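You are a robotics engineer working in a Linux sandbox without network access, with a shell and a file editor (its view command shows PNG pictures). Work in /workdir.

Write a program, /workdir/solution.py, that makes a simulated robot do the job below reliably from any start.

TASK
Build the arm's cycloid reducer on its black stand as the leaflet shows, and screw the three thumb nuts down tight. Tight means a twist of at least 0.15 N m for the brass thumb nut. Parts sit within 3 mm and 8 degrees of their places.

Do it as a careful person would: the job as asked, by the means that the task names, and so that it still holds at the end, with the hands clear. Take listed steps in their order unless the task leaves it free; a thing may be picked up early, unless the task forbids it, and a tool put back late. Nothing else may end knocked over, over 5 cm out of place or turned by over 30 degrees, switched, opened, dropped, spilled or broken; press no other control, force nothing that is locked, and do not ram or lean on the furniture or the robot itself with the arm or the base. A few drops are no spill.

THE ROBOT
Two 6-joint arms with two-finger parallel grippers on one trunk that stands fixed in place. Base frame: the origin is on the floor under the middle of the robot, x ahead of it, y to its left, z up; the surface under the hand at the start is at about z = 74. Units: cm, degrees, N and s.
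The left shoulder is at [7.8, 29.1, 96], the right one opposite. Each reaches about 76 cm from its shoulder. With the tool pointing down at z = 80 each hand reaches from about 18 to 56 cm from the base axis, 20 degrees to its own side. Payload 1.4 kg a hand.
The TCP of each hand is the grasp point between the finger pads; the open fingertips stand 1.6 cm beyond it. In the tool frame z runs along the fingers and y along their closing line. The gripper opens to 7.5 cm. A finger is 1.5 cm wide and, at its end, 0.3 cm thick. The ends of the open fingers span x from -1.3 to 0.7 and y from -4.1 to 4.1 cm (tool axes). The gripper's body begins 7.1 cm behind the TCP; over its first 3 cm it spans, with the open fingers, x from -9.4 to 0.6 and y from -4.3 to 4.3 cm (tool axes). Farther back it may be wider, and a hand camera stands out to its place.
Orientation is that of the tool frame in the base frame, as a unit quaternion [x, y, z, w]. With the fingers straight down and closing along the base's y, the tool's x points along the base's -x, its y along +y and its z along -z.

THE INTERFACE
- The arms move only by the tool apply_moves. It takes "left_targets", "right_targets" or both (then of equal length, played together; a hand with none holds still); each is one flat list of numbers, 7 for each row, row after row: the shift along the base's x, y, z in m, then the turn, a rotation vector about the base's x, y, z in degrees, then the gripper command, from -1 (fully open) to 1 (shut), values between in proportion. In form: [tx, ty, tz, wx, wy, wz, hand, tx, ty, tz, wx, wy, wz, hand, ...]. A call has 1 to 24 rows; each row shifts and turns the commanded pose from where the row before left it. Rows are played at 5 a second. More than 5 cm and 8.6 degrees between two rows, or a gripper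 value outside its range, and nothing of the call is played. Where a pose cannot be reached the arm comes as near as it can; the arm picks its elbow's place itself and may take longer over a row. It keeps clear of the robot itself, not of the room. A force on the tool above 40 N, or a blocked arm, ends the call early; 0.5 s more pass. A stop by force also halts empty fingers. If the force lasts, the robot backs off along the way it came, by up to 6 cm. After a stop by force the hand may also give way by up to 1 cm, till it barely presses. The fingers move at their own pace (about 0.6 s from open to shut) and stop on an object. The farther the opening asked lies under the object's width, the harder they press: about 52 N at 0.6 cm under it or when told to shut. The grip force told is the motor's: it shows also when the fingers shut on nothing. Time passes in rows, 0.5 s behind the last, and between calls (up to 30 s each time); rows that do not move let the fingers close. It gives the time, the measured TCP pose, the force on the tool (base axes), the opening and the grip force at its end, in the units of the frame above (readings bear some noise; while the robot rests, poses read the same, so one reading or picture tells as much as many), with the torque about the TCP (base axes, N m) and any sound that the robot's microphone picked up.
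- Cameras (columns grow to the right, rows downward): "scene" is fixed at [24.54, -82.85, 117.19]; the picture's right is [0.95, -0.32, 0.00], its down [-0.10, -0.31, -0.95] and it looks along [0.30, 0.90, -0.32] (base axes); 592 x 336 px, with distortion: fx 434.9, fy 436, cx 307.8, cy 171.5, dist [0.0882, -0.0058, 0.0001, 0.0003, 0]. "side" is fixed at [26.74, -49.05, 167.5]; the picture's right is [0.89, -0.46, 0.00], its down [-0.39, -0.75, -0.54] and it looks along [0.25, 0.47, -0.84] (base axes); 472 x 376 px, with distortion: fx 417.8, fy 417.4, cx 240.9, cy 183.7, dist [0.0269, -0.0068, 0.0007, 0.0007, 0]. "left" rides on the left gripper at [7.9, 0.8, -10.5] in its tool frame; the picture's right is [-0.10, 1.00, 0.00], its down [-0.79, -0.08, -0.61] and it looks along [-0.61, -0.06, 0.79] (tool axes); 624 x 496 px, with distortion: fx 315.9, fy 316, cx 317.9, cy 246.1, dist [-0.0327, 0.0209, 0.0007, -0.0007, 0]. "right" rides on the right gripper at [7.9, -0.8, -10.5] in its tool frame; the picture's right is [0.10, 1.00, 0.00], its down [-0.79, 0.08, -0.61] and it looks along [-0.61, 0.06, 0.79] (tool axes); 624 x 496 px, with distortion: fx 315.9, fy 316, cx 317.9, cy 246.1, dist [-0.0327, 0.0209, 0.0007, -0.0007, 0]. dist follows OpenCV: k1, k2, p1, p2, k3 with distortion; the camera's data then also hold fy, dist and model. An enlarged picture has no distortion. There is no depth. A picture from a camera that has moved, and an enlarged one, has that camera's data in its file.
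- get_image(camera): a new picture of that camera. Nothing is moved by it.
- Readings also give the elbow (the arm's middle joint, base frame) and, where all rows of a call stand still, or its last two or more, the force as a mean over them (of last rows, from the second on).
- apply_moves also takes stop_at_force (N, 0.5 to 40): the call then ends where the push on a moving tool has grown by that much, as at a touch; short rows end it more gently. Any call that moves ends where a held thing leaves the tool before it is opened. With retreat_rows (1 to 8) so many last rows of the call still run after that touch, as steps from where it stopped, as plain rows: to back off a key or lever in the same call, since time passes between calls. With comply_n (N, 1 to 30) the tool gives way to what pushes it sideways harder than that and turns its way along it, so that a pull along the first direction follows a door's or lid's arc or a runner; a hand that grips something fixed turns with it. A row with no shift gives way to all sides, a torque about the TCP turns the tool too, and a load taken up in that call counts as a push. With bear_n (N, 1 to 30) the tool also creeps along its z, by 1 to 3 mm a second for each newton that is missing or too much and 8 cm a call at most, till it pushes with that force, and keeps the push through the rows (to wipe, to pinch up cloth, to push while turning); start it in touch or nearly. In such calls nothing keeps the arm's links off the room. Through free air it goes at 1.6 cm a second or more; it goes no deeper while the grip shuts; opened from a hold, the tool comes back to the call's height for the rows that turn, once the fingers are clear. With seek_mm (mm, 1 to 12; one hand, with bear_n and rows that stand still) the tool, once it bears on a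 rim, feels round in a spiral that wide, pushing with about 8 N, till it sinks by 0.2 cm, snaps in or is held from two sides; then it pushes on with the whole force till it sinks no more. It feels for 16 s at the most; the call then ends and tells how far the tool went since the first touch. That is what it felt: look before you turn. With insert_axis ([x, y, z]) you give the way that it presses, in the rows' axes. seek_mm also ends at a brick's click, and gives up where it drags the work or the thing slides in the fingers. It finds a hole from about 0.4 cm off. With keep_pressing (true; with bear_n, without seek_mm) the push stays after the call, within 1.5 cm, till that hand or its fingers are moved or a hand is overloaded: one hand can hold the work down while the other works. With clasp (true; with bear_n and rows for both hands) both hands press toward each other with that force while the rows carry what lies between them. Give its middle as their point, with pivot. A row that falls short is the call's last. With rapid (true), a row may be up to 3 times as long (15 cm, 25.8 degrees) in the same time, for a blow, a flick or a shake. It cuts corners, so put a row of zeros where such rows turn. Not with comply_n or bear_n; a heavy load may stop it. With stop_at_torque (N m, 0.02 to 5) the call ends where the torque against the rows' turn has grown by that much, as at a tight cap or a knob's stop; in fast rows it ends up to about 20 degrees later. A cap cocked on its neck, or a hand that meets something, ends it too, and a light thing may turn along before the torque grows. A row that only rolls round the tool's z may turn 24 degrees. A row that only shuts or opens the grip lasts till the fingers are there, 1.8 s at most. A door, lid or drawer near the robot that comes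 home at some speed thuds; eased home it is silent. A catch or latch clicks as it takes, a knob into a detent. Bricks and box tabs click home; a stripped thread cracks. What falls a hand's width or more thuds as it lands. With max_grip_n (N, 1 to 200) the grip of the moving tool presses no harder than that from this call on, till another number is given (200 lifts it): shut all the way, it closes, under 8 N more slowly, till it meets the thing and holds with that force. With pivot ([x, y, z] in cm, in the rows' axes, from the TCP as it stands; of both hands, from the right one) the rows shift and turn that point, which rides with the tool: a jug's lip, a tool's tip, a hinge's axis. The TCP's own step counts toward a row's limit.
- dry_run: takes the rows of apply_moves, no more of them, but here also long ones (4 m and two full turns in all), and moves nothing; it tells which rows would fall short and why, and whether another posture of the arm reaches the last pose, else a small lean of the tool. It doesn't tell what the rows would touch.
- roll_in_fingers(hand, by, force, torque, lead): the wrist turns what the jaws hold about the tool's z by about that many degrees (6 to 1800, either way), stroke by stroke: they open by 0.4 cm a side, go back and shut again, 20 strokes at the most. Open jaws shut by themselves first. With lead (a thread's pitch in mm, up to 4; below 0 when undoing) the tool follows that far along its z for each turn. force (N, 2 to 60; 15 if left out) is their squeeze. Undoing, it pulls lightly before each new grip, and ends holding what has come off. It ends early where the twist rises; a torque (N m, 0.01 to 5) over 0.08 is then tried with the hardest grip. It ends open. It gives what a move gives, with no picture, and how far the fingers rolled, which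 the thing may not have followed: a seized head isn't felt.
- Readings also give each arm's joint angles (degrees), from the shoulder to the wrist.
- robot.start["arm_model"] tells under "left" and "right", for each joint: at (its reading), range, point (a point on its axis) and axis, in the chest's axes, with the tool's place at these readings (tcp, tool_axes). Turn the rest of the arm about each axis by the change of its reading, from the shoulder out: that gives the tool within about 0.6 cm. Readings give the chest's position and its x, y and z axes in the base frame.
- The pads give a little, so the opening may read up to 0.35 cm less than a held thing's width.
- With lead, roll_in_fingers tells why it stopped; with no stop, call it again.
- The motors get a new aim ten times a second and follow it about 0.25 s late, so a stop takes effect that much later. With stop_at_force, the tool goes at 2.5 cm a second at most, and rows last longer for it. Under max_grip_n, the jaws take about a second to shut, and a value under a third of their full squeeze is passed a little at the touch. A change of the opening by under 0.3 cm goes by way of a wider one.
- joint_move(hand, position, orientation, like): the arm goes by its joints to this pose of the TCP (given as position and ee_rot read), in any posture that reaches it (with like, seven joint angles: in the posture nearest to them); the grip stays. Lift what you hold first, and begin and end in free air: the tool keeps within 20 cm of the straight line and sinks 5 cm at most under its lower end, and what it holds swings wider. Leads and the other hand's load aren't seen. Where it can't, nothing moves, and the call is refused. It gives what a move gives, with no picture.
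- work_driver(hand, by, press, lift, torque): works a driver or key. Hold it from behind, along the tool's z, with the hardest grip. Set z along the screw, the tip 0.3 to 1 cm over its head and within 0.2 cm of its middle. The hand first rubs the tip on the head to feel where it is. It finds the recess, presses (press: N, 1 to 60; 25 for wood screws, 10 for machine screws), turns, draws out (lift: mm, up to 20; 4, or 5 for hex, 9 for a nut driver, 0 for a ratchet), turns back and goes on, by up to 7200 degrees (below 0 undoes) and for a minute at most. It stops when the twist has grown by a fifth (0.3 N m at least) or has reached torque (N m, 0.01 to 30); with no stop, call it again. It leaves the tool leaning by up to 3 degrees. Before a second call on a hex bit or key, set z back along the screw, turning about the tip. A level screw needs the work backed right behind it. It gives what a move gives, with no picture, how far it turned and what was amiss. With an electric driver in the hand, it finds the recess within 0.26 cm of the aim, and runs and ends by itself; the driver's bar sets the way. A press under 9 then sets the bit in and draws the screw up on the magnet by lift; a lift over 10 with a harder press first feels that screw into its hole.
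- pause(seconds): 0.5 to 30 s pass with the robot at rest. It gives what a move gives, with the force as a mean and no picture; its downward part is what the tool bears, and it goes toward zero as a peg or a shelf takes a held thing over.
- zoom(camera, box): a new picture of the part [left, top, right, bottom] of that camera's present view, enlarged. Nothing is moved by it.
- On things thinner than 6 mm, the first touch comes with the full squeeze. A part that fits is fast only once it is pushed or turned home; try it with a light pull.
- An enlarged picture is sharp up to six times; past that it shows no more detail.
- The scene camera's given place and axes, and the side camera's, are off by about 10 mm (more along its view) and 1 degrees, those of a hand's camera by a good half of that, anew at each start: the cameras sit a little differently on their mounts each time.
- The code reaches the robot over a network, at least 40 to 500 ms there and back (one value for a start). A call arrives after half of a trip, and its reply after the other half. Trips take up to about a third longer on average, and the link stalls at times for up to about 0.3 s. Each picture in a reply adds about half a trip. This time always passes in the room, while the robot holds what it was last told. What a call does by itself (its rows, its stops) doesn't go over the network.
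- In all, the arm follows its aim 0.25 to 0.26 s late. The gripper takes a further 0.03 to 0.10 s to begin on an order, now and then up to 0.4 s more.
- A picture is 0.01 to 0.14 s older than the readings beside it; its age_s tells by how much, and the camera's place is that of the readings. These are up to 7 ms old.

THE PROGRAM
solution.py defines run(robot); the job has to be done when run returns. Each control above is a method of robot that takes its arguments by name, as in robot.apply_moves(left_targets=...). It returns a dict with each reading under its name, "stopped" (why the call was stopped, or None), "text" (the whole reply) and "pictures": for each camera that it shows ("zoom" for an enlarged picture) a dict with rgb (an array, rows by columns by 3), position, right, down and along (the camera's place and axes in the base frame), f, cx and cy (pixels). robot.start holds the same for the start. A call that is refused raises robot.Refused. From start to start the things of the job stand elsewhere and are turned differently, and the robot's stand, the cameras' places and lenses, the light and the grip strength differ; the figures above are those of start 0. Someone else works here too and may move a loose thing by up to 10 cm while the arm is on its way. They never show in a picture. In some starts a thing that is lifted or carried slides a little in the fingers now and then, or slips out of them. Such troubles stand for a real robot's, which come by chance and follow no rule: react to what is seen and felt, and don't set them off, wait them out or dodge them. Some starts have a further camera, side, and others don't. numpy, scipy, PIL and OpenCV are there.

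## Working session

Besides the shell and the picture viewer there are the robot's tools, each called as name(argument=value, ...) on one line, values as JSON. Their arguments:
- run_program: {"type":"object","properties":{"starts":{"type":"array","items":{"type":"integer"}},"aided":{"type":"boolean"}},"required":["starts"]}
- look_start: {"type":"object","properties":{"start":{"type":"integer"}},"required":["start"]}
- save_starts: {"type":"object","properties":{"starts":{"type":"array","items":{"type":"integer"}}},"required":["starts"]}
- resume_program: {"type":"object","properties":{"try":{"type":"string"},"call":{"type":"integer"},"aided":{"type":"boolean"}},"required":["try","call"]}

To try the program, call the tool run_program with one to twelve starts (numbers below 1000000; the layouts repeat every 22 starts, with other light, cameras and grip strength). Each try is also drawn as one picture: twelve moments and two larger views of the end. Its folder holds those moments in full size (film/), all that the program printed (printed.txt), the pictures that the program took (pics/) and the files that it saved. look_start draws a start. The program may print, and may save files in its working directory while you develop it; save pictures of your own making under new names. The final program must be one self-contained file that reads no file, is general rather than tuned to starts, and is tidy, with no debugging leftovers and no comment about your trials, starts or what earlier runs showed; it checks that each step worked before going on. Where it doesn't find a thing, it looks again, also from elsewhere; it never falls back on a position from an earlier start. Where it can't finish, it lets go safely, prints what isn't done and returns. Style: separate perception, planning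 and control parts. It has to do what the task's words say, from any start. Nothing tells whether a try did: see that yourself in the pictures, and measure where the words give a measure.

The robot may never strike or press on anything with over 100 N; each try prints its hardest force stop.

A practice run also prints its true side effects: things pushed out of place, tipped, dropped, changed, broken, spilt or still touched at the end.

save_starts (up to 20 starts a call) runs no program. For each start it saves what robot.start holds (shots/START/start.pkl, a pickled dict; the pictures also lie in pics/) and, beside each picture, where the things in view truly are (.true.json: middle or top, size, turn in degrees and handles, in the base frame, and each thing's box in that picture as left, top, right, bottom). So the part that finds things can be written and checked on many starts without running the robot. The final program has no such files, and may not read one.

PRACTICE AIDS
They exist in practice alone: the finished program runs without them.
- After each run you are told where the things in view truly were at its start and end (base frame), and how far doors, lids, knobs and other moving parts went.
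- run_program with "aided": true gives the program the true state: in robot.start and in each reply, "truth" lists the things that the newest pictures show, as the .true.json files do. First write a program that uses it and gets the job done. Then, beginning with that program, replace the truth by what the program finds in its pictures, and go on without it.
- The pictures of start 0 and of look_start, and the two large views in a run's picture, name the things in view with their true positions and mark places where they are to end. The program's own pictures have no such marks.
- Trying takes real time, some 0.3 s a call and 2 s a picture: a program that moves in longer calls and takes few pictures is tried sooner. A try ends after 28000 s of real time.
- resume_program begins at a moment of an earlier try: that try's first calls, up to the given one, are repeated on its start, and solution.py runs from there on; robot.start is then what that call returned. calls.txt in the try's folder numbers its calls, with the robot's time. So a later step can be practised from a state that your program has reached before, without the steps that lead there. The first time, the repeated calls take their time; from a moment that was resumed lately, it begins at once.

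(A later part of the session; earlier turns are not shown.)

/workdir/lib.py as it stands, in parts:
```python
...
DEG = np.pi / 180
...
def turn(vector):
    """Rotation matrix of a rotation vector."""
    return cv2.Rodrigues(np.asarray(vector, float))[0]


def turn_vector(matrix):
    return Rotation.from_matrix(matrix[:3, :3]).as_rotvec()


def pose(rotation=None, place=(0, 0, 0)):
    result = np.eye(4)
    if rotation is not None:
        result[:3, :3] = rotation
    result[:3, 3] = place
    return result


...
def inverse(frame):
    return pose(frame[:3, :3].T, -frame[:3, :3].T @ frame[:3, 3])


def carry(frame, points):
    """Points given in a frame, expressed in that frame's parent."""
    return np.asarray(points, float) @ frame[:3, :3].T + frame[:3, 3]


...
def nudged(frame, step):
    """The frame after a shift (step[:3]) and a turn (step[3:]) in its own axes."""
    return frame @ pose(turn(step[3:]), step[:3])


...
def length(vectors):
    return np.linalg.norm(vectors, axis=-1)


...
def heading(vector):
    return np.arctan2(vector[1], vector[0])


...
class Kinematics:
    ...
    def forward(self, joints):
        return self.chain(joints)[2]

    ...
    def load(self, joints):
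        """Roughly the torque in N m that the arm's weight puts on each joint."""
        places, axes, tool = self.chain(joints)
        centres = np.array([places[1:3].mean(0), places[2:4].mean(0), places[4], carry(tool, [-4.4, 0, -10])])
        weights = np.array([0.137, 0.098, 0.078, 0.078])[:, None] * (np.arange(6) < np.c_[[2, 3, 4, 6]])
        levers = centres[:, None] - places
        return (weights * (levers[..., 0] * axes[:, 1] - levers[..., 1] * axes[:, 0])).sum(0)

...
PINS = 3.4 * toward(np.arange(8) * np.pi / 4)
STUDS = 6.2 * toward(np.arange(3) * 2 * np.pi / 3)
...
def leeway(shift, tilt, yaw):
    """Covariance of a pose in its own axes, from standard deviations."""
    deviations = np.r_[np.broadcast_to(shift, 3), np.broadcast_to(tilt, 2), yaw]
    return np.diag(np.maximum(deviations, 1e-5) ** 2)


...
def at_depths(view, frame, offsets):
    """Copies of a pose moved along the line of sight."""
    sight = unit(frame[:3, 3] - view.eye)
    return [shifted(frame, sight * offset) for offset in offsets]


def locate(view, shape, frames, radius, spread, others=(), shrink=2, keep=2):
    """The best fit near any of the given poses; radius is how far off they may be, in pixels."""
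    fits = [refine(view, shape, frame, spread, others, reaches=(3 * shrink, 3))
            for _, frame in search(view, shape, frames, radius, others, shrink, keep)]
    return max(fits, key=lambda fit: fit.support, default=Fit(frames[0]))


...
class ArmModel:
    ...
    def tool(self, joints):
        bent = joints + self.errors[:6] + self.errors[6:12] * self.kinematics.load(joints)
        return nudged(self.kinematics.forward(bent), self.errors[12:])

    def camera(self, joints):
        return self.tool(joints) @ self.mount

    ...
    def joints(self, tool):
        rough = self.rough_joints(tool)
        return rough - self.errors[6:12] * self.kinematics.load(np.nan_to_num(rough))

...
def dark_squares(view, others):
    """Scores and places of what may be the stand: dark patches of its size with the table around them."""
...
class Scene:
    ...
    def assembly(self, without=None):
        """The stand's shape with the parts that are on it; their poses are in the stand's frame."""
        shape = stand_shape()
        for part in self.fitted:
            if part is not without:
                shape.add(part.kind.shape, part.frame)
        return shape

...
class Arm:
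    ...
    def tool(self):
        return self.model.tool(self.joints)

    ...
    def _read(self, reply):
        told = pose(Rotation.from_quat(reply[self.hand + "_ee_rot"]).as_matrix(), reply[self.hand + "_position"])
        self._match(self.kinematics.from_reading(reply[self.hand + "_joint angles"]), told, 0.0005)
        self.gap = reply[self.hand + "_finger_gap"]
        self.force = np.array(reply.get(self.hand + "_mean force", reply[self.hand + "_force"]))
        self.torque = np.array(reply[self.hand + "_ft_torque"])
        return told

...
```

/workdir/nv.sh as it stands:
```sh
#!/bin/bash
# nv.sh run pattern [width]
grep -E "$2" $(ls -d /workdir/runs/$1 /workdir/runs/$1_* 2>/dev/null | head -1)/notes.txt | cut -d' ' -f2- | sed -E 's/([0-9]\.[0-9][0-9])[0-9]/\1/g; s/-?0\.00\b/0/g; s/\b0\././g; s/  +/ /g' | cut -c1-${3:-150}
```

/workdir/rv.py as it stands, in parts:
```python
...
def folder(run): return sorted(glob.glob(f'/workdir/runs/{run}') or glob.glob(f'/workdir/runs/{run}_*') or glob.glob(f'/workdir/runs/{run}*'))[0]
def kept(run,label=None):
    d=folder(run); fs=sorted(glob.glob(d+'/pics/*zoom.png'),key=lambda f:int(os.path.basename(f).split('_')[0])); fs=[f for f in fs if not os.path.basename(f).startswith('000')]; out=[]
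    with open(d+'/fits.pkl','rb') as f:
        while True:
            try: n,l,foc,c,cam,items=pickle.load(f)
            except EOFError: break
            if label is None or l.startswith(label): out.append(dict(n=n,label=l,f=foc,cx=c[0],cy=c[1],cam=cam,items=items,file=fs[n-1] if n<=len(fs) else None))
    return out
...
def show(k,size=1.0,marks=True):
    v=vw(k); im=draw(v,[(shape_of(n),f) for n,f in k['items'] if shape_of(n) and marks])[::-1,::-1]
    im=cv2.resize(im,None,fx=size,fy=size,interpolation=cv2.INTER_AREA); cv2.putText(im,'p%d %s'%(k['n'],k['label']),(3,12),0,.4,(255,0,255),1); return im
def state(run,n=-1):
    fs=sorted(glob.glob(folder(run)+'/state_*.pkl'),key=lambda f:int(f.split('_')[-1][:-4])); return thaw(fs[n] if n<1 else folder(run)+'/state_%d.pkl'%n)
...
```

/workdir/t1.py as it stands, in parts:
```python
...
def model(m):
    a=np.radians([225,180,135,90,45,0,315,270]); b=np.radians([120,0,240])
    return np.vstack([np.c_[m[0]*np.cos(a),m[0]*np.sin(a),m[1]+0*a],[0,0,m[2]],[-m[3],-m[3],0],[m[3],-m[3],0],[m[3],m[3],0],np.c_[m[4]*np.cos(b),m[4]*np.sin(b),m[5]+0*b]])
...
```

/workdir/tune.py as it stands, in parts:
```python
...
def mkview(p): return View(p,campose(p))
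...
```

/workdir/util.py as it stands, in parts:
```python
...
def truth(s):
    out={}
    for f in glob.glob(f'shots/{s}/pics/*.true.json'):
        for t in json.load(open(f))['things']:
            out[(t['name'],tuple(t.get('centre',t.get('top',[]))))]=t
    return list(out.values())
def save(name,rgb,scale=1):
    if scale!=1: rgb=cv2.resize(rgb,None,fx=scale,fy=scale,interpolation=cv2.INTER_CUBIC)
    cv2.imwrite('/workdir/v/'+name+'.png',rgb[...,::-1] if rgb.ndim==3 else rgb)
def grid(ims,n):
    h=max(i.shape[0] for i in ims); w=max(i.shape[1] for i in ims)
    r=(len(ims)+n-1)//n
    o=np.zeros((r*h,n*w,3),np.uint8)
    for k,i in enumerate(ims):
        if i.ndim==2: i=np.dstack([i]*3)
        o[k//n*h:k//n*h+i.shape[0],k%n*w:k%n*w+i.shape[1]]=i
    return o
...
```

View /workdir/v/a.png

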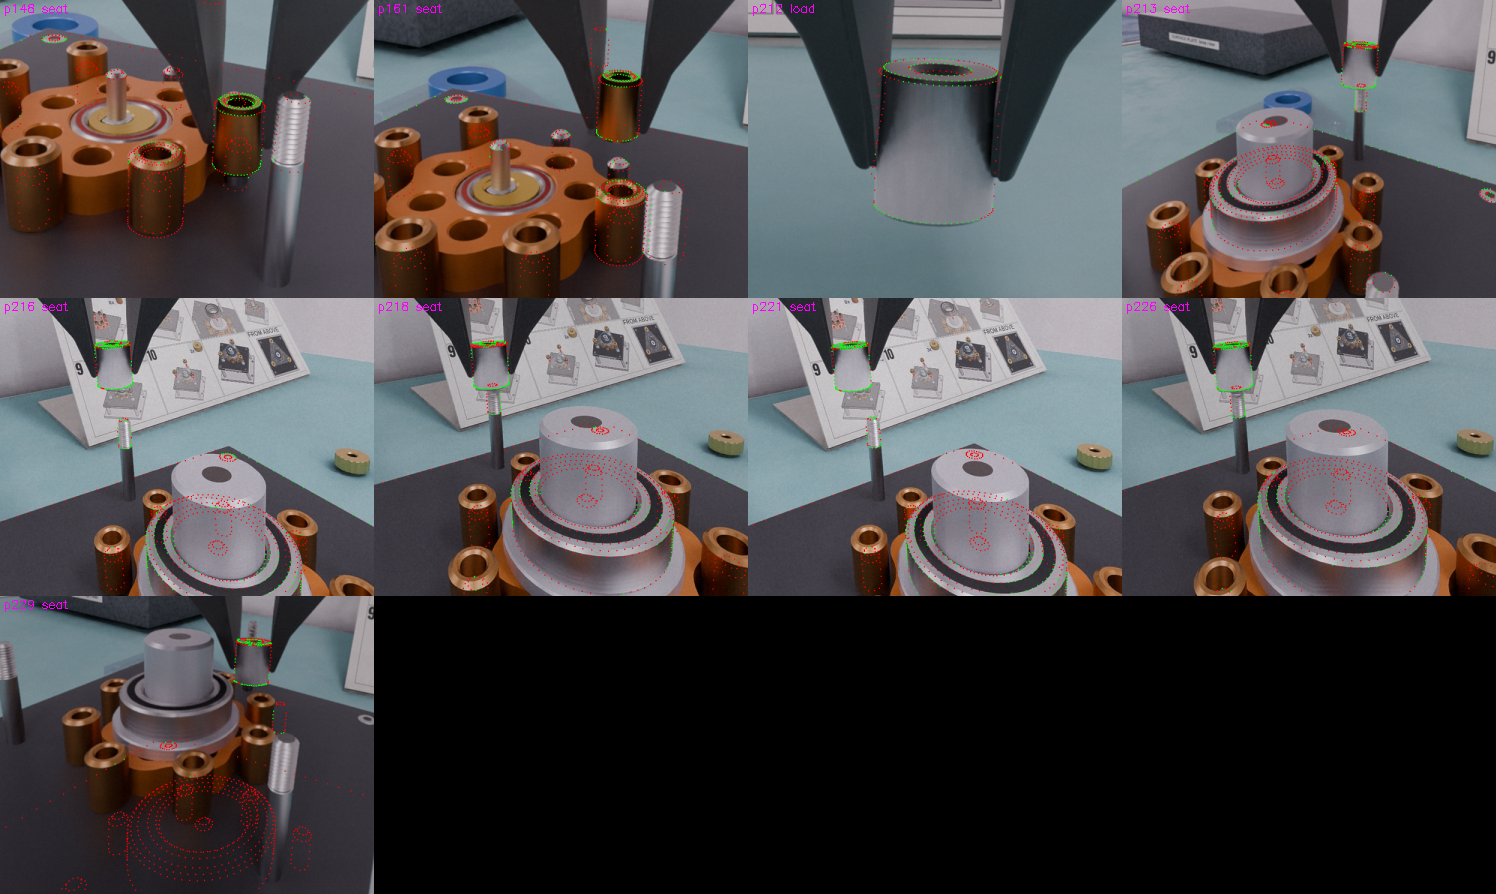

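```bash
cd /workdir; cat > t22.py <<'E'
from rv import *
def calls(run):
    out=[]
    with open(folder(run)+'/log.pkl','rb') as f:
        while True:
            try: out.append(pickle.load(f))
            except EOFError: break
    return out
if __name__=='__main__':
    run='017_start14'; job=state(run); L=calls(run); S=job.scene.stand
    print(S[:3,3],heading(S[:,0])/DEG)
    for i,(name,kw,r,dt) in enumerate(L):
        for h in HANDS:
            if name=='apply_moves' and h+'_targets' in kw and (r.get('stopped') or length(np.array(r[h+'_force']))>14):
                a=job.arms[h]; a._read(r); cam=a.model.camera(a.joints)
                print(i,r['time'],h,r[h+'_force'],bool(r.get('stopped')),'joints',a.joints/DEG)
                print('   cam in stand',carry(inverse(S),cam[:3,3]),'tcp',carry(inverse(S),a.tool[:3,3]))
                print('   studs in cam',carry(inverse(cam)@S,np.vstack([STUDS+4*EZ,[0,0,4.56]])).round(1).tolist())
E
python t22.py; ./nv.sh 017_start14 ' p2(28|29|38|39) ' 200 | head -40
```

```text
[57.897 -0.13  80.199] -1.26545072209543
394 671.1 right [-13.2, -7.4, -1.5] False joints [ 28.144  61.409 -44.456  36.34   -2.188  11.511]
   cam in stand [-10.994  -7.282   8.643] tcp [ 1.341 -2.451  3.897]
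   studs in cam [[0.7, 1.7, 19.2], [9.1, -0.2, 12.7], [-0.9, -1.8, 9.1], [2.9, 0.4, 13.5]]
549 915.6 right [-6.4, -3.2, -3.7] True joints [ 27.712  72.801 -64.404  39.794   0.697   5.793]
   cam in stand [-7.32  -6.811  7.347] tcp [ 4.777 -0.619  3.689]
   studs in cam [[0.1, 0.5, 15.5], [9.1, -0.5, 9.7], [-0.5, -2.2, 5.1], [2.9, -0.2, 10.0]]
669 1133.2 right [-3.0, -9.4, 25.3] False joints [ 57.89   33.629  28.113  -6.793  19.78  -31.292]
   cam in stand [-29.851  -6.519   0.668] tcp [-31.424   6.725  -3.822]
   studs in cam [[-36.7, -1.4, 1.5], [-28.4, 1.8, 7.5], [-26.8, -1.2, -2.7], [-30.7, 0.3, 1.9]]
670 1134.6 right [2.6, 2.1, 1.1] True joints [ 59.38   34.001  27.282  -6.699  15.409 -29.794]
   cam in stand [-30.269  -6.134   1.032] tcp [-31.159   7.03   -3.862]
   studs in cam [[-36.9, -2.9, 2.8], [-28.4, 0.7, 8.4], [-27.2, -2.6, -1.7], [-30.9, -1.1, 3.0]]
p228 t1021 load white spacer .47 155 (-.08 0 -0) (.01 -.01 -.01)
p228 t1021 best turn 5.73
p228 t1025 glide right 18 miss (-.03 2.97 -3.52 2.41 .17 -.17) (.21 .11 1.46) F (-10.7 -5.7 -2.2)
p229 t1025 sight .02 1186 (.40 -1.42 2.20 0 0 0) held .41 (0 -.01 -.04) (1.43 .15 .27)
p229 t1025 SETBACK the stand is not seen well
p229 t1025 checkpoint
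p229 t1032 glide right 16 miss (.24 .04 .59 -.58 -.43 .12) (.16 .16 .18) F (1.2 .5 2)
p229 t1033 glide right 4 miss (.16 .16 -.46 .21 -.10 -.07) (-.03 -.21 -.04) F (.1 -1.4 2.3)
p229 t1035 press .50 miss (.33 .45 .60) F (-.6 -3.4 5.2) lag (.31 1.53 -.36 .43 -.36 -.35)
p229 t1035 set down (26.34 7.28 74.42) 1.69
p229 t1038 glide right 4 miss (.19 .21 -.11 .14 -.08 .11) (.11 -.03 .12) F (-.5 -.3 -3.4)
p229 t1038 plan white spacer [[right 9.04 False] [left 9.29 False] [right 9.42 False]] [[left 8.46] [right 8.33]]
p229 t1040 glide right 3 miss (.06 -.15 -.14 .13 .12 -.23) (0 -.11 -.15) F (-1.4 -1 -1.2)
p238 t1117 load white spacer .60 157 (-.12 .01 -.03) (-1.08 .12 .97)
p238 t1117 best turn 8.02
p238 t1121 glide right 18 miss (-.22 -1.86 3.47 -2.31 -.12 -.11) (-.24 .20 -.28) F (-4 -2 -1.3)
p239 t1121 sight .06 1582 (-.48 -1.18 1.55 -.01 0 .01) held .55 (0 0 -.09) (.51 .05 .08)
p239 t1121 SETBACK the stand is not seen well
p239 t1121 checkpoint
p239 t1129 glide right 18 miss (-2.38 -3.34 .12 5.44 6.36 -.81) (.69 .93 -1.75) F (4.3 2.6 2.6)
p239 t1131 glide right 4 miss (-2.49 -.72 .31 2.94 6.57 -1.19) (.62 .92 -.22) F (.4 -1.6 11.3)
p239 t1133 press .50 miss (.59 1.02 .25) F (-3 -9.4 25.3) lag (-2.35 .83 1.55 2.38 5.77 -2.20)
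p239 t1133 set down (26.71 7.81 74.02) 8.51
p239 t1134 STOPPED stopped in row 3 (right hand): the force on the tool passed its limit at 40 N (the readings are from after the stop); the commanded pose is now the measured one
p239 t1135 SETBACK stopped in row 3 (right hand): the force on the tool passed its limit at 40 N (the readings are from after the stop); the commanded pose is now the measured one
p239 t1135 checkpoint
p239 t1144 glide right 29 miss (.22 -.15 .37 -.42 .12 .26) (-.16 -.08 .08) F (-.8 .4 -2.7)
p239 t1144 real 2232.41 cpu 131.69 MB 171
```

```bash
cd /workdir; cat > t23.py <<'E'
from t22 import *
run='017_start14'; job=state(run); L=calls(run); S=job.scene.stand
n=0
for i,(name,kw,r,dt) in enumerate(L):
    if r.get('pictures') and i: n+=1
    if name=='zoom' and n in (148,161,213,229,239):
        h=kw['camera']; a=job.arms[h]; p=r['pictures']['zoom']
        pn,pk,pr,_=L[i-1]; a._read(pr)
        cam=a.kinematics.forward(a.joints)@nudged(a.kinematics.mount,np.median(a.told_mounts,0))
        print(n,i,h,'t',pr['time'],r.get('time'),'age',p.get('age_s'),'moved since',np.array(p['position'])-cam[:3,3],'joints',a.joints/DEG)
        print(np.array(pk[h+'_targets']).reshape(-1,7)[-7:,:6]*[100,100,100,1,1,1])
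        if n==229: print(pr['text']); print(r['text'])
print(np.array(L[549][1]['right_targets']).reshape(-1,7)[:,:6]*[100,100,100,1,1,1]); print(L[549][2]['text'])
E
python t23.py
```

```text
148 355 right t 609.4 None age 0.1 moved since [0.005 0.018 0.008] joints [ 28.803  60.034 -40.478  38.309  -4.19   13.809]
[[-0.35 -0.27 -0.16 -0.75  0.86  0.  ]
 [ 0.24 -0.37  0.02 -1.34 -0.82  0.23]
 [ 0.47  0.28  0.2   0.73 -1.17  0.  ]
 [-0.19  0.38  0.    1.36  0.69 -0.19]
 [-0.46 -0.24 -0.19 -0.59  1.15  0.  ]
 [ 0.12 -0.26 -0.   -0.91 -0.42  0.1 ]
 [ 0.19  0.19  0.09  0.51 -0.44  0.02]]
161 395 right t 671.1 None age 0.114 moved since [0.015 0.04  0.043] joints [ 28.144  61.409 -44.456  36.34   -2.188  11.511]
[[-0.65 -0.15  0.35  1.08  2.01 -0.  ]
 [ 0.92 -0.16  0.36 -0.98 -2.69  0.14]
 [-0.77  0.13 -0.3   0.83  2.25 -0.11]
 [ 0.62 -0.11  0.24 -0.67 -1.82  0.1 ]
 [-0.47  0.09 -0.19  0.51  1.39 -0.08]
 [ 0.2  -0.04  0.08 -0.22 -0.59  0.04]]
213 548 right t 912.2 None age 0.108 moved since [0.095 0.057 0.069] joints [ 27.814  66.998 -58.58   37.331   1.315   5.994]
[[-0.51  3.62  0.94  0.08 -0.05  3.2 ]
 [-0.89  3.55  0.93  0.08 -0.04  3.21]
 [-1.22  3.31  1.29  0.08 -0.03  3.07]
 [-0.6   1.34  0.36  0.03 -0.02  1.28]
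 [ 0.19  0.1   1.12  0.74 -1.38  0.  ]
 [ 0.01  0.   -0.21 -0.   -0.01  0.  ]
 [-0.    0.   -0.   -0.    0.    0.  ]]
229 613 right t 1025.9 None age 0.117 moved since [-0.035 -0.051  0.003] joints [ 28.387  68.343 -65.263  39.724  -2.397   7.391]
[[ 1.93 -0.57 -0.05  0.09  0.03 -3.04]
 [ 1.58 -0.8  -0.85  0.09 -0.   -2.99]
 [ 1.28 -1.06  0.1   0.12 -0.03 -3.08]
 [ 0.45 -0.55 -0.02  0.06 -0.02 -1.38]
 [ 0.23  0.12  1.27  0.74 -1.39  0.  ]
 [ 0.01  0.01 -0.08  0.   -0.    0.  ]
 [-0.   -0.    0.    0.   -0.    0.  ]]
time: 1025.9
left_position: [23.99, 56.97, 99.15]
left_ee_rot: [-0.458, 0.883, 0.044, 0.095]
left_force: [0.7, 0.1, -1.6]
left_ft_torque: [0.04, 0.0, 0.06]
left_finger_gap: 7.5
left_grip_force: 0.0
left_joint angles: [-56.5, 9.9, 0.0, 90.2, 67.8, 89.1, -1.6]
left_elbow: [9.61, 35.49, 121.98]
right_position: [64.12, 1.26, 90.88]
right_ee_rot: [-0.159, 0.902, 0.105, 0.387]
right_force: [-10.7, -5.7, -2.2]
right_ft_torque: [0.05, -0.09, 0.1]
right_finger_gap: 1.47
right_grip_force: 39.9
right_joint angles: [28.4, 68.3, 0.0, 24.7, 39.7, 92.4, 7.4]
right_elbow: [29.3, -17.4, 105.81]
right joints allow a turn about the tool's z of: [110.0, -120.0]
chest position: [0.0, 0.01, 95.99]
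chest axes: [[1.0, 0.0, 0.0], [0.0, 1.0, 0.0], [0.0, 0.0, 1.0]]
stops so far: 1, the hardest at 40 N
1.72 times; it has an f, cx and cy of its own
239 665 right t 1121.9 None age 0.131 moved since [-0.309 -0.17  -0.688] joints [ 28.034  72.868 -71.741  43.856   0.408   5.102]
[[-0.26  3.78  0.78 -0.15 -0.68  6.31]
 [-0.68  3.7   0.79 -0.14 -0.79  6.3 ]
 [-1.08  3.48  0.96 -0.1  -0.88  6.12]
 [-0.55  1.38  0.28 -0.03 -0.39  2.49]
 [ 0.23  0.12  1.19  0.74 -1.38  0.  ]
 [ 0.    0.   -0.15  0.   -0.01  0.  ]
 [ 0.    0.    0.    0.    0.    0.  ]]
[[-0.31 -0.5  -2.23 -1.85  2.16 -0.35]
 [ 0.44  0.12 -0.01  0.09 -0.6  -0.04]
 [ 0.32  0.09  0.    0.07 -0.44 -0.04]
 [ 0.1   0.03  0.    0.02 -0.16 -0.01]
 [-0.   -0.    0.   -0.    0.    0.  ]]
time: 915.6
left_position: [23.73, 56.73, 99.09]
left_ee_rot: [-0.458, 0.883, 0.041, 0.092]
left_force: [-0.4, 0.1, 0.4]
left_ft_torque: [0.01, -0.04, 0.0]
left_finger_gap: 7.48
left_grip_force: 0.0
left_joint angles: [-56.7, 9.7, 0.0, 90.7, 68.2, 88.9, -1.8]
left_elbow: [9.49, 35.4, 121.99]
right_position: [63.32, 0.84, 85.34]
right_ee_rot: [-0.18, 0.917, 0.108, 0.34]
right_force: [-6.4, -3.2, -3.7]
right_ft_torque: [-0.05, 0.05, -0.01]
right_finger_gap: 1.5
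right_grip_force: 39.3
right_joint angles: [27.7, 72.8, 0.0, 25.6, 39.8, 89.3, 5.8]
right_elbow: [30.09, -17.31, 103.78]
right joints allow a turn about the tool's z of: [110.0, -120.0]
chest position: [0.0, 0.01, 95.99]
chest axes: [[1.0, 0.0, 0.0], [0.0, 1.0, 0.0], [0.0, 0.0, 1.0]]
stops so far: 1, the hardest at 40 N
stopped in row 5 (right hand): the force on the tool passed its limit at 40 N (the readings are from after the stop); the commanded pose is now the measured one
```

```bash
cd /workdir; cat > t24.py <<'E'
from t22 import *
run='017_start14'; job=state(run); S=job.scene.stand
ims=[]
for k in kept(run,'seat'):
    if k['n'] in (148,161,229,239):
        k['items']=[('stand',S)]+list(k['items'][1:2]); ims.append(show(k,1.0))
        print(k['n'],carry(inverse(S),k['cam'][:3,3]),k['f'],k['cx'],k['cy'],k['file'], carry(inverse(S),k['items'][1][1][:3,3]))
save('a',grid(ims,2))
E
python t24.py; cat runs/017_start14/pics/229*.json | head -30
```

```text
148 [-12.888  -7.379   8.352] 1032.5 212.6 362.4 /workdir/runs/017_start14/pics/400_zoom.png [-0.133 -3.176  0.333]
161 [-10.981  -7.244   8.682] 910.0 205.3 374.1 /workdir/runs/017_start14/pics/442_zoom.png [ 2.277 -2.094  1.973]
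229 [-7.013 -5.922 11.459] 542.7 195.2 429.3 /workdir/runs/017_start14/pics/668_zoom.png [6.372 0.072 7.028]
239 [-7.19  -6.633  9.785] 547.5 204.4 433.0 /workdir/runs/017_start14/pics/722_zoom.png [ 5.396 -0.106  4.317]cat: 'runs/017_start14/pics/229*.json': No such file or directory
```

View /workdir/v/a.png

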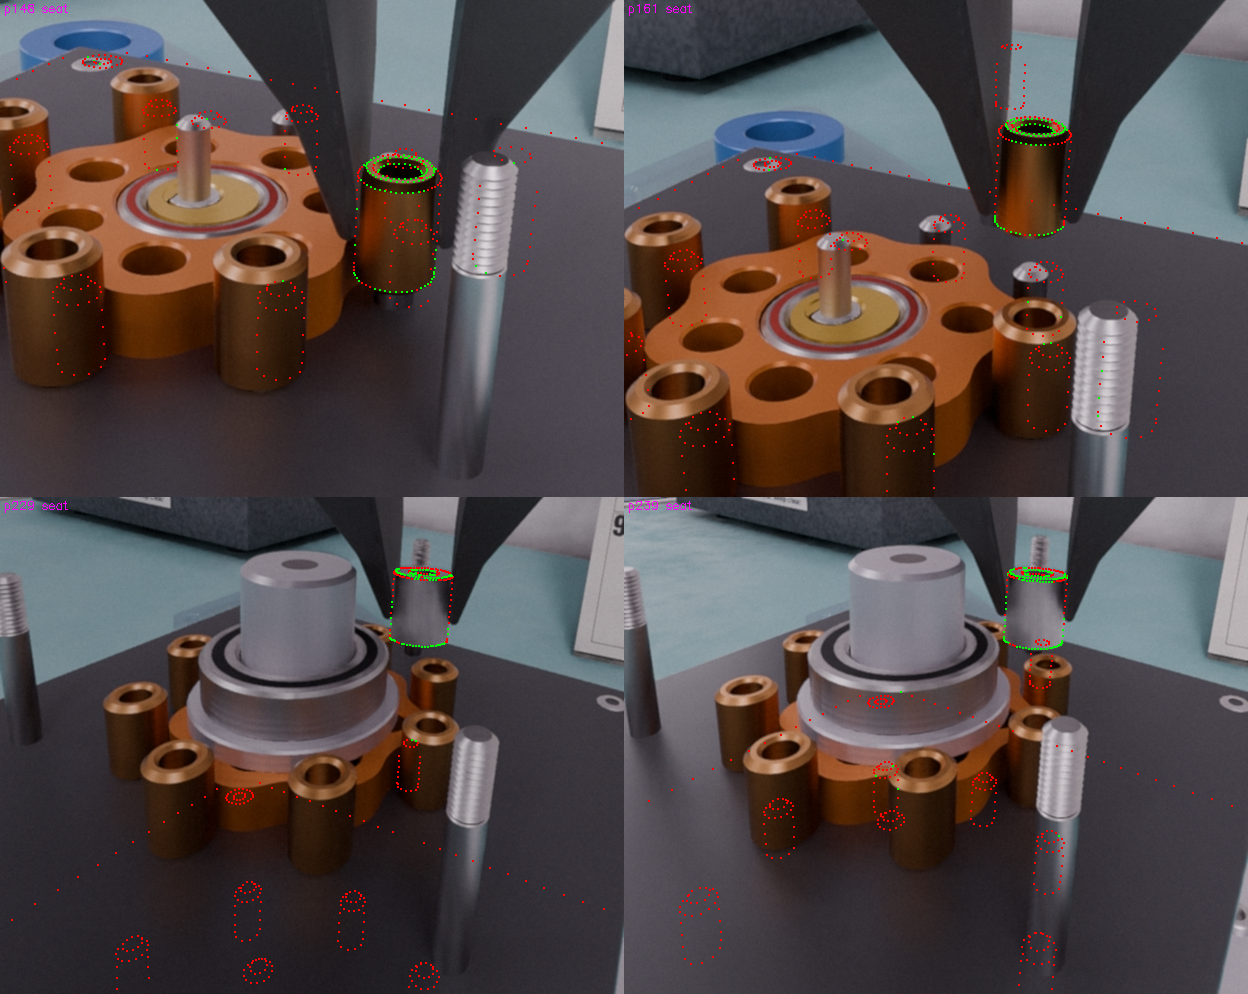

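```bash
cd /workdir; cat runs/017_start14/pics/668_zoom.json | tr -d ' \n'; echo; ls runs/017_start14/pics | grep png | sort -n | sed -n '225,240p' | tr '\n' ' '; echo; ./nv.sh 017_start14 ' p2(27|30|31|37) ' 170 | grep -E 'inspect|pick|gripped'; python - <<'E'
from t22 import *
run='017_start14'; job=state(run); S=job.scene.stand; a=job.arms['right']
print(a.model.errors/np.r_[[DEG]*12,1,1,1,[DEG]*3])
L=calls(run)
for i in (547,612,664):
    a._read(L[i][2]); print(a.joints/DEG, carry(inverse(S),a.tool[:3,3]), a.kinematics.forward(a.joints)[:3,3], a.tool[:3,3])
for k in kept(run,'seat'):
    if k['n'] in (229,239):
        v=vw(k); best=[]
        for pitch in range(-24,25,3):
            cam=k['cam']@pose(turn(EX*pitch*DEG)); v.camera=cam
            f=locate(v,job.scene.assembly(),at_depths(v,S,np.arange(-3,3.1,1)),200,leeway(2,.1,.1),shrink=3)
            best.append((f.support,pitch,carry(inverse(f.frame),v.eye),turn_vector(inverse(inverse(S)@k['cam'])@inverse(f.frame)@cam)/DEG))
        print(k['n'],max(best,key=lambda b:b[0]))
E
```

```text
{"position":[52.32,-4.34,92.19],"right":[-0.4297,0.903,-0.0063],"down":[0.0801,0.0451,0.9958],"along":[0.8994,0.4274,-0.0917],"f":542.7,"cx":195.2,"cy":429.3,"age_s":0.117}
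640_zoom.png 642_zoom.png 644_zoom.png 646_zoom.png 649_zoom.png 651_zoom.png 660_zoom.png 666_zoom.png 668_zoom.png 676_zoom.png 683_zoom.png 693_zoom.png 699_zoom.png 701_zoom.png 703_zoom.png 705_zoom.png 
p227 t1013 inspect white spacer .65 207 (27.68 -6.14 74.18) (.23 -.31)
p227 t1013 pick white spacer right moved (-.19 .49 0) 0 joints (42.32 19.21 63.68 -36.97 15.48 -12.40)
p227 t1019 gripped 1.47 (.91 -.02 1.98)
p230 t1040 inspect white spacer .66 205 (26.60 7.05 74.45) (.29 -.63)
p230 t1040 pick white spacer right moved (.57 .66 0) 0 joints (59.68 31.35 39.57 -26.22 9.14 -5.01)
p230 t1046 gripped 1.45 (.94 .02 1.99)
p237 t1110 inspect white spacer .53 207 (44.25 -44.47 73.81) (.69 .85)
p237 t1110 pick white spacer right moved (-.19 .44 0) 0 joints (-11.91 32.13 34.66 -10.99 -26.41 41.51)
p237 t1115 gripped 1.50 (1.11 -.20 2.02)
[-0.219 -0.048  0.588  2.244 -3.557 -0.566 -0.     0.016  0.02   0.609 -0.63  -0.     0.131  0.12   0.122  0.493 -0.1   -0.171]
[ 27.814  66.998 -58.58   37.331   1.315   5.994] [ 4.628 -0.347  6.69 ] [63.132  1.091 88.409] [62.516 -0.579 86.889]
[ 28.387  68.343 -65.263  39.724  -2.397   7.391] [ 5.669 -0.154  9.126] [64.122  1.262 90.881] [63.561 -0.409 89.325]
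[ 28.034  72.868 -71.741  43.856   0.408   5.102] [ 5.317 -0.069  7.484] [63.786  1.347 89.209] [63.212 -0.316 87.683]
229 (np.float64(0.1855790171511587), 9, array([-9.48 , -7.037,  8.468]), array([ 8.213, -0.364,  0.039]))
239 (np.float64(0.2957930723609245), 3, array([-9.157, -7.855,  7.917]), array([ 2.723, -0.499,  0.033]))
```

```bash
cd /workdir; python - <<'E'
from t22 import *
rows=[]
for d in sorted(glob.glob('runs/01[2-7]_*')):
    run=os.path.basename(d)
    try: job=state(run); L=calls(run)
    except Exception as e: continue
    for i,(name,kw,r,dt) in enumerate(L):
        if name=='zoom' and L[i-1][0]=='apply_moves':
            h=kw['camera']; a=job.arms[h]; p=r['pictures']['zoom']
            if not a.told_mounts: continue
            a._read(L[i-1][2])
            if a.joints[2]>-25*DEG: continue
            cam=a.kinematics.forward(a.joints)@nudged(a.kinematics.mount,np.median(a.told_mounts,0))
            rows.append((a.joints[2]/DEG,length(np.array(p['position'])-cam[:3,3]),length(np.array(L[i-1][2][h+'_force'])),run,i))
R=np.array([r[:3] for r in rows])
for lo in range(-75,-25,5):
    m=(R[:,0]>=lo)&(R[:,0]<lo+5)
    if m.any(): print(lo,m.sum(),'moved med/max',np.median(R[m,1]).round(3),R[m,1].max().round(3),'F',np.median(R[m,2]).round(1),R[m,2].max().round(1))
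for r in sorted(rows)[:30]: print(np.round(r[:3],2),r[3:])
E
```

```text
-75 8 moved med/max 0.031 0.773 F 4.1 7.9
-70 10 moved med/max 0.049 0.945 F 5.1 12.3
-65 20 moved med/max 0.038 0.246 F 5.1 14.0
-60 33 moved med/max 0.046 0.145 F 6.6 12.5
-55 78 moved med/max 0.045 0.174 F 5.9 14.1
-50 227 moved med/max 0.057 0.327 F 8.3 14.8
-45 304 moved med/max 0.042 0.438 F 4.9 15.2
-40 538 moved med/max 0.04 0.207 F 5.3 14.3
-35 624 moved med/max 0.04 0.266 F 4.1 12.9
-30 230 moved med/max 0.037 0.18 F 5.0 11.9
[-73.03   0.05   0.8 ] ('017_start14', 571)
[-73.01   0.03   4.43] ('017_start14', 596)
[-72.6    0.03   3.85] ('017_start14', 594)
[-72.11   0.02   3.72] ('017_start14', 569)
[-71.74   0.77   4.66] ('017_start14', 665)
[-71.61   0.03   2.69] ('017_start14', 647)
[-70.27   0.02   7.88] ('013_start1', 125)
[-70.09   0.05   4.55] ('017_start9', 265)
[-69.69   0.02   1.82] ('017_start14', 567)
[-69.51   0.01   3.17] ('017_start14', 645)
[-68.82   0.04   5.65] ('017_start7', 100)
[-68.5    0.07   9.4 ] ('017_start14', 649)
[-67.5    0.95   1.58] ('012_start6', 49)
[-66.68   0.03   0.86] ('017_start9', 273)
[-66.09   0.06   6.66] ('017_start9', 256)
[-65.5    0.23   8.51] ('017_start14', 592)
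[-65.26   0.06  12.32] ('017_start14', 613)
[-65.18   0.02   4.55] ('013_start7', 33)
[-64.31   0.02   3.26] ('013_start3', 188)
[-64.1    0.12  14.04] ('017_start19', 458)
[-63.07   0.08   4.07] ('017_start19', 424)
[-62.9    0.02   5.24] ('017_start14', 590)
[-62.8    0.1    9.46] ('017_start19', 420)
[-62.72   0.02   4.96] ('017_start19', 426)
[-62.6    0.02   6.35] ('013_start0', 44)
[-62.41   0.02   1.05] ('013_start1', 123)
[-61.93   0.01   6.4 ] ('013_start0', 54)
[-61.89   0.09  11.83] ('013_start3', 111)
[-61.71   0.15   2.59] ('017_start0', 296)
[-61.6    0.03   3.5 ] ('017_start14', 586)
```

```bash
cd /workdir; cat t19.py; cat t17.py; python - <<'E'
from rv import *
import pickle
d=pickle.load(open('stand_fits.pkl','rb')); print(type(d), len(d)); print(list(d.items())[0] if isinstance(d,dict) else d[0])
E
ls -d runs/*/ | tr '\n' ' '
```

```text
from rv import *
import time,resource
job=state('014_start3',0); sc=job.scene; sc.shunned=[]; job.tight=[]
while open_seats(sc):
    seat=open_seats(sc)[0]; t=time.time(); p=plan_carry(job.models,sc,sc.spare(seat.kind),seat); sc.loose.remove(p.part); sc.seat(Part(seat.kind,seat.frame)); print('%.1f s'%(time.time()-t))
for n in sc.fitted[-3:]: plan_stroke(job.models,sc,n)
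print(resource.getrusage(0).ru_maxrss//1024)
from tune import *
for s in range(22):
    far=[]; T=truth(s)
    for t in T:
        n=t['name']; m=np.array(t['centre'],float)
        if 'cover' in n: m=m-1.6*toward((t['yaw']+90)*DEG)
        d=sorted(np.hypot(m[0]-6,m[1]-y) for y in (30,-30))
        if d[0]>65: far.append('%s %.1f/%.0f (%.0f,%.0f)'%(n.split()[-1],*d,*m[:2]))
    print(s,len(T),far)
print(heading(state('014_start0').scene.stand[:,0]) if 0 else '')
<class 'list'> 180
((0, 'left', {'stopped': None, 'text': "time: 9.9\nleft_position: [46.2, 6.87, 92.37]\nleft_ee_rot: [0.248, 0.953, -0.047, 0.169]\nleft_force: [-5.4, 2.6, -2.8]\nleft_ft_torque: [-0.04, -0.07, 0.02]\nleft_finger_gap: 1.5\nleft_grip_force: 0.1\nleft_joint angles: [29.8, 34.7, 0.0, 71.9, 53.2, 89.8, 0.6]\nleft_elbow: [20.8, 21.49, 117.68]\nright_position: [35.68, -31.91, 95.39]\nright_ee_rot: [0.003, 0.996, -0.005, 0.088]\nright_force: [-1.1, 0.7, -0.1]\nright_ft_torque: [-0.01, 0.04, -0.07]\nright_finger_gap: 7.5\nright_grip_force: 0.1\nright_joint angles: [-3.2, 5.9, 0.0, 103.4, 60.6, 90.0, -2.9]\nright_elbow: [10.71, -30.3, 122.31]\nleft joints allow a turn about the tool's z of: [120.0, -120.0]\nchest position: [-0.01, -0.0, 96.0]\nchest axes: [[1.0, 0.0, 0.0], [0.0, 1.0, 0.0], [0.0, 0.0, 1.0]]", 'time': 9.9, 'left_position': [46.2, 6.87, 92.37], 'left_ee_rot': [0.248, 0.953, -0.047, 0.169], 'left_force': [-5.4, 2.6, -2.8], 'left_ft_torque': [-0.04, -0.07, 0.02], 'left_finger_gap': 1.5, 'left_grip_force': 0.1, 'left_joint angles': [29.8, 34.7, 0.0, 71.9, 53.2, 89.8, 0.6], 'left_elbow': [20.8, 21.49, 117.68], 'right_position': [35.68, -31.91, 95.39], 'right_ee_rot': [0.003, 0.996, -0.005, 0.088], 'right_force': [-1.1, 0.7, -0.1], 'right_ft_torque': [-0.01, 0.04, -0.07], 'right_finger_gap': 7.5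, 'right_grip_force': 0.1, 'right_joint angles': [-3.2, 5.9, 0.0, 103.4, 60.6, 90.0, -2.9], 'right_elbow': [10.71, -30.3, 122.31], "left joints allow a turn about the tool's z of": [120.0, -120.0], 'chest position': [-0.01, -0.0, 96.0], 'chest axes': [[1.0, 0.0, 0.0], [0.0, 1.0, 0.0], [0.0, 0.0, 1.0]], 'pictures': {}}, 4), array([[ 0.566,  0.425,  0.706, 37.01 ],
       [ 0.824, -0.321, -0.468, 12.97 ],
       [ 0.027,  0.846, -0.532, 99.42 ],
       [ 0.   ,  0.   ,  0.   ,  1.   ]]), array([[ 0.999,  0.003,  0.047, 47.912],
       [-0.004,  1.   ,  0.014,  6.152],
       [-0.047, -0.014,  0.999, 79.822],
       [ 0.   ,  0.   ,  0.   ,  1.   ]]))
runs/003_start0/ runs/004_start0/ runs/005_start0/ runs/005_start22/ runs/006_start0/ runs/006_start110/ runs/006_start22/ runs/006_start44/ runs/006_start66/ runs/006_start88/ runs/007_start0/ runs/008_start0/ runs/008_start1/ runs/008_start2/ runs/009_start0/ runs/010_start0/ runs/011_start0/ runs/011_start22/ runs/011_start44/ runs/011_start66/ runs/012_start0/ runs/012_start1/ runs/012_start6/ runs/012_start7/ runs/013_start0/ runs/013_start1/ runs/013_start3/ runs/013_start7/ runs/014_start0/ runs/014_start2/ runs/014_start3/ runs/015_start2/ runs/016_start2/ runs/017_start0/ runs/017_start1/ runs/017_start12/ runs/017_start14/ runs/017_start16/ runs/017_start19/ runs/017_start20/ runs/017_start4/ runs/017_start6/ runs/017_start7/ runs/017_start8/ runs/017_start9/ 
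```

```bash
cd /workdir; python - <<'E'
from rv import *
for run in ['017_start%d'%s for s in (0,1,4,6,7,8,9,12,14,16,19,20)]+['014_start2','014_start3']:
    job=state(run); S=job.scene.stand
    f=lambda P:[np.round(sorted(np.hypot(p[0]-6,p[1]-y) for y in (30,-30))[0],1) for p in carry(S,P)]
    print(run,S[:2,3].round(1),round(heading(S[:,0])/DEG),np.array(f(STUDS)),max(f(PINS)))
E
python - <<'E'
from tune import *
import json
for s in (5,10,11,13,15,17,18,21,14):
    T=truth(s); c=np.mean([t['centre'] for t in T],0); print(s,c.round(1), [t.keys() for t in T[:1]] if s==5 else '')
E
cat tune.py | head -60
```

```text
017_start0 [49.   5.8] 0 [54.8 44.1 49.6] 52.6
017_start1 [52.8 -4.6] -1 [58.7 52.6 48. ] 56.5
017_start4 [48.   5.7] -1 [54.  43.3 48.8] 51.8
017_start6 [ 47.7 -21.1] -43 [46.5 45.6 36.5] 46.0
017_start7 [36.4 38.7] 46 [37.1 26.4 32.2] 34.9
017_start8 [53.2 -9.3] -1 [57.3 51.3 46.7] 54.7
017_start9 [53.8 -8.6] 0 [58.1 52.1 47.5] 55.6
017_start12 [47.3  7.4] 2 [52.5 41.7 47.6] 50.4
017_start14 [57.9 -0.1] -1 [65.3 54.8 54.5] 62.8
017_start16 [49.4  6. ] 0 [55.1 44.4 49.9] 52.9
017_start19 [48.6 11.7] 1 [52.  41.5 46.1] 49.5
017_start20 [47.5  7.5] 2 [52.7 42.  47.7] 50.6
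014_start2 [49.2  9.8] -2 [53.4 42.8 47.4] 50.8
014_start3 [48.5  5.5] -1 [54.5 43.8 49.3] 52.3
5 [43.9 -1.  74.9] [dict_keys(['name', 'centre', 'size', 'yaw', 'tilt', 'foot_top_z', 'box'])]
10 [52.5 -2.4 74.9] 
11 [51.9 -1.2 74.9] 
13 [46.6  6.1 74.9] 
15 [52.7  0.7 74.9] 
17 [49.4  2.9 74.9] 
18 [ 51.  -10.3  74.9] 
21 [54.1  2.6 74.9] 
14 [51.4 -2.8 74.9] 
import os; os.environ['OPENBLAS_NUM_THREADS']='1'
from util import *
from lib import *
np.set_printoptions(precision=3,suppress=True,linewidth=170)
def campose(p):
    u,_,v=np.linalg.svd(np.c_[p['right'],p['down'],p['along']]); return pose(u@v,p['position'])
def mkview(p): return View(p,campose(p))
def draw(view,items,others=(),crop=None,scale=1):
    im=cv2.resize(view.rgb,None,fx=scale,fy=scale,interpolation=cv2.INTER_CUBIC); P=[]
    for shape,frame in items:
        o=Outline(view,shape,frame,others)
        if not len(o.points): continue
        off,w=o.crossings(view,3); s=(w*np.exp(-.5*(off/.7)**2)).max(1)
        for p,k in zip(o.pixels,s):
            q=np.round((p+.5)*scale-.5).astype(int); im[q[1]:q[1]+2,q[0]:q[0]+2]=(0,255,0) if k>.4 else (255,0,0)
        P.append(o.pixels)
    if crop and P:
        P=np.vstack(P)*scale; c=(P.min(0)+P.max(0))/2; h=max((P.max(0)-P.min(0)).max()*.6,20)
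        im=cv2.warpAffine(im,np.array([[-crop/2/h,0,crop/2+c[0]*crop/2/h],[0,-crop/2/h,crop/2+c[1]*crop/2/h]]),(crop,crop))
    return im
def tune(make,params,sig,data,spread,reaches=(4,3,2,2),groups=None,exp=None):
    """data: list of [view, frame, arg]; make(params,arg)->Shape with a fixed number of samples"""
    params=np.array(params,float); p0=params.copy(); n=len(params); sig=np.maximum(np.broadcast_to(sig,n),1e-6)
    groups=groups or list(range(len(data))); G=max(groups)+1
    exp=exp or [d[1].copy() for d in data]
    for reach in reaches:
        H=np.zeros((n+6*G,)*2); b=np.zeros(n+6*G); H[:n,:n]=np.diag(1/sig**2); b[:n]=-(params-p0)/sig**2
        cache={}; sup=[]; seen=set()
        for d,g,e in zip(data,groups,exp):
            view,frame,arg=d
            if arg not in cache: cache[arg]=[make(params,arg)]+[make(params+1e-4*k,arg) for k in np.eye(n)]
            sh=cache[arg]; o=Outline(view,sh[0],frame); off,w=o.crossings(view,reach+1)
            w=w*np.exp(-.5*(off/(reach/3))**2); c=w.argmax(1); r=np.arange(len(c)); w=w[r,c]; m=off[r,c]; sup.append(w.mean())
            local=carry(o.relative,o.points)
            pull=np.c_[o.normals,-(o.normals*local[:,:2]).sum(1)/local[:,2]]; pull=(pull*view.focus/local[:,2:])@o.relative[:3,:3]
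            eye=carry(inverse(frame),view.eye)
            Jp=np.array([((s.edges(eye)[0][o.index]-o.points)*pull).sum(1)/1e-4 for s in sh[1:]]).T
            J=np.c_[Jp,pull,np.cross(o.points,pull)]; ix=np.r_[:n,n+6*g:n+6*g+6]
            H[np.ix_(ix,ix)]+=J.T@(w[:,None]*J); b[ix]+=J.T@(w*m)
            if g not in seen:
                seen.add(g); pr=np.linalg.inv(spread(d) if callable(spread) else spread); H[np.ix_(ix[n:],ix[n:])]+=pr; b[ix[n:]]-=pr@difference(e,frame)
        x=np.linalg.solve(H,b); params+=x[:n]
        for d,g in zip(data,groups): d[1]=nudged(d[1],x[n+6*g:n+6*g+6])
    print('support',np.mean(sup).round(3),np.min(sup).round(3)); print('params',params); print('sd    ',np.sqrt(np.diag(np.linalg.inv(H))[:n]))
    return params
K={h:Kinematics(h) for h in HANDS}
def tcp(r,h): return pose(Rotation.from_quat(r[h+'_ee_rot']).as_matrix(),r[h+'_position'])
def jac(k,q):
    P,A,T=k.chain(q); return np.r_[np.cross(A,T[:3,3]-P).T,A.T],T
def joints(r,h):
    k=K[h]; q=k.from_reading(r[h+'_joint angles']); J,T=jac(k,q); M=tcp(r,h)
    e=np.r_[M[:3,3]-T[:3,3],turn_vector(M[:3,:3]@T[:3,:3].T)]; w=np.r_[[1/.005]*3,[1/.001]*3]
    return q+np.linalg.lstsq(np.r_[J*w[:,None],np.eye(6)/.0005],np.r_[e*w,np.zeros(6)],rcond=None)[0]
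def track(L,h):
    C=tcp(L[0][2],h); out=[]
    for n,kw,r,dt in L[1:]:
        if h+'_position' not in r: continue
        for row in np.reshape(kw.get(h+'_targets',[]),(-1,7)): C=pose(turn(row[3:6]*DEG)@C[:3,:3],C[:3,3]+row[:3]*100)
        q=joints(r,h); J,_=jac(K[h],q)
        out.append((K[h].solve(C),q,J.T@np.r_[np.array(r.get(h+'_mean force',r[h+'_force']))/100,r[h+'_ft_torque']]))
```

```bash
cd /workdir; cat util.py | head -40; python - <<'E'
from tune import *
import lib
lib.note=lambda *a:None
for s in range(22):
    st=pickle.load(open(f'shots/{s}/start.pkl','rb')); out=[]
    for cam in ('side','scene'):
        if cam not in st['pictures']: continue
        p=dict(st['pictures'][cam]); Km=np.array([[p['f'],0,p['cx']],[0,p.get('fy',p['f']),p['cy']],[0,0,1]]); K2=Km.copy(); K2[1,1]=p['f']
        p['rgb']=cv2.undistort(np.array(p['rgb'],np.uint8),Km,np.array(p['dist']),None,K2); v=mkview(p)
        out.append((cam,[(round(float(sc),2),pl[:2].tolist()) for sc,pl in dark_squares(v,[])][:1]))
    print(s,out)
E
```

```text
import pickle, json, glob, numpy as np, cv2
def load(s): return pickle.load(open(f'shots/{s}/start.pkl','rb'))
def truth(s):
    out={}
    for f in glob.glob(f'shots/{s}/pics/*.true.json'):
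        for t in json.load(open(f))['things']:
            out[(t['name'],tuple(t.get('centre',t.get('top',[]))))]=t
    return list(out.values())
def save(name,rgb,scale=1):
    if scale!=1: rgb=cv2.resize(rgb,None,fx=scale,fy=scale,interpolation=cv2.INTER_CUBIC)
    cv2.imwrite('/workdir/v/'+name+'.png',rgb[...,::-1] if rgb.ndim==3 else rgb)
def grid(ims,n):
    h=max(i.shape[0] for i in ims); w=max(i.shape[1] for i in ims)
    r=(len(ims)+n-1)//n
    o=np.zeros((r*h,n*w,3),np.uint8)
    for k,i in enumerate(ims):
        if i.ndim==2: i=np.dstack([i]*3)
        o[k//n*h:k//n*h+i.shape[0],k%n*w:k%n*w+i.shape[1]]=i
    return o
def proj(p,X):
    X=np.asarray(X,float)-np.asarray(p['position'])
    x=X@np.asarray(p['right']);y=X@np.asarray(p['down']);z=X@np.asarray(p['along'])
    x=x/z;y=y/z
    if p.get('dist') is not None:
        k1,k2,p1,p2,k3=p['dist'];r=x*x+y*y;s=1+k1*r+k2*r*r+k3*r**3
        x,y=x*s+2*p1*x*y+p2*(r+2*x*x),y*s+p1*(r+2*y*y)+2*p2*x*y
    return np.stack([x*p['f']+p['cx'],y*p.get('fy',p['f'])+p['cy']],-1)
def top(p,z,x0,x1,y0,y1,res):
    xs=np.arange(x1,x0,-res);ys=np.arange(y1,y0,-res)
    X=np.stack([*np.meshgrid(xs,ys,indexing='ij'),np.full((len(xs),len(ys)),z)],-1)
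    uv=proj(p,X).astype(np.float32)
    return cv2.remap(p['rgb'],uv[...,0],uv[...,1],cv2.INTER_LINEAR)
def loadrun(run,rgb=True):
    import os
    if not os.path.isdir(run): run=sorted(glob.glob(f'/workdir/runs/{run}*'))[0]
    L=[]
    with open(run+'/log.pkl','rb') as f:
        while True:
            try: L.append(pickle.load(f))
            except EOFError: break
0 [('side', [(0.68, [50.0, 3.5])]), ('scene', [(0.65, [44.0, 3.0])])]
1 [('side', [(0.82, [53.5, -2.0])]), ('scene', [(0.8, [51.5, -3.0])])]
2 [('side', [(0.87, [50.5, 12.5])]), ('scene', [(0.68, [46.5, 9.5])])]
3 [('side', [(0.69, [48.5, 9.0])]), ('scene', [(0.54, [50.0, 2.0])])]
4 [('side', [(0.93, [50.0, 7.0])]), ('scene', [(0.91, [47.5, 6.0])])]
5 [('side', [(0.81, [48.5, 4.0])]), ('scene', [(0.48, [47.0, -4.5])])]
6 [('side', [(0.77, [46.5, -24.0])]), ('scene', [(0.83, [45.0, -22.5])])]
7 [('side', [(0.74, [36.5, 39.5])]), ('scene', [(0.63, [35.5, 37.0])])]
8 [('side', [(0.42, [46.5, -24.5])]), ('scene', [(0.8, [52.5, -13.0])])]
9 [('side', [(0.9, [55.0, -10.5])]), ('scene', [(0.68, [51.5, -17.5])])]
10 [('side', [(0.87, [49.0, 4.5])]), ('scene', [(0.38, [46.5, -8.5])])]
11 [('side', [(0.61, [53.0, 6.5])]), ('scene', [(0.62, [55.0, 3.0])])]
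12 [('side', [(0.8, [48.5, 2.0])]), ('scene', [(0.4, [46.0, -4.5])])]
13 [('side', [(0.48, [46.5, 0.0])]), ('scene', [(0.85, [48.5, 10.5])])]
14 [('side', [(0.83, [60.5, -2.0])]), ('scene', [(0.56, [58.5, -3.0])])]
15 [('side', [(0.87, [49.5, 8.0])]), ('scene', [(0.66, [48.5, 4.0])])]
16 [('side', [(0.76, [48.5, 9.5])]), ('scene', [(0.69, [48.5, 2.0])])]
17 [('side', [(0.57, [51.0, 9.0])]), ('scene', [(0.67, [49.0, 6.5])])]
18 [('side', [(0.63, [54.0, -0.5])]), ('scene', [(0.77, [51.5, -7.5])])]
19 [('side', [(0.56, [48.5, 15.0])]), ('scene', [(0.63, [49.0, 10.0])])]
20 [('side', [(0.57, [47.5, 5.0])]), ('scene', [(0.91, [48.5, 4.5])])]
21 [('side', [(0.79, [54.5, 3.5])]), ('scene', [(0.6, [53.0, 6.5])])]
```

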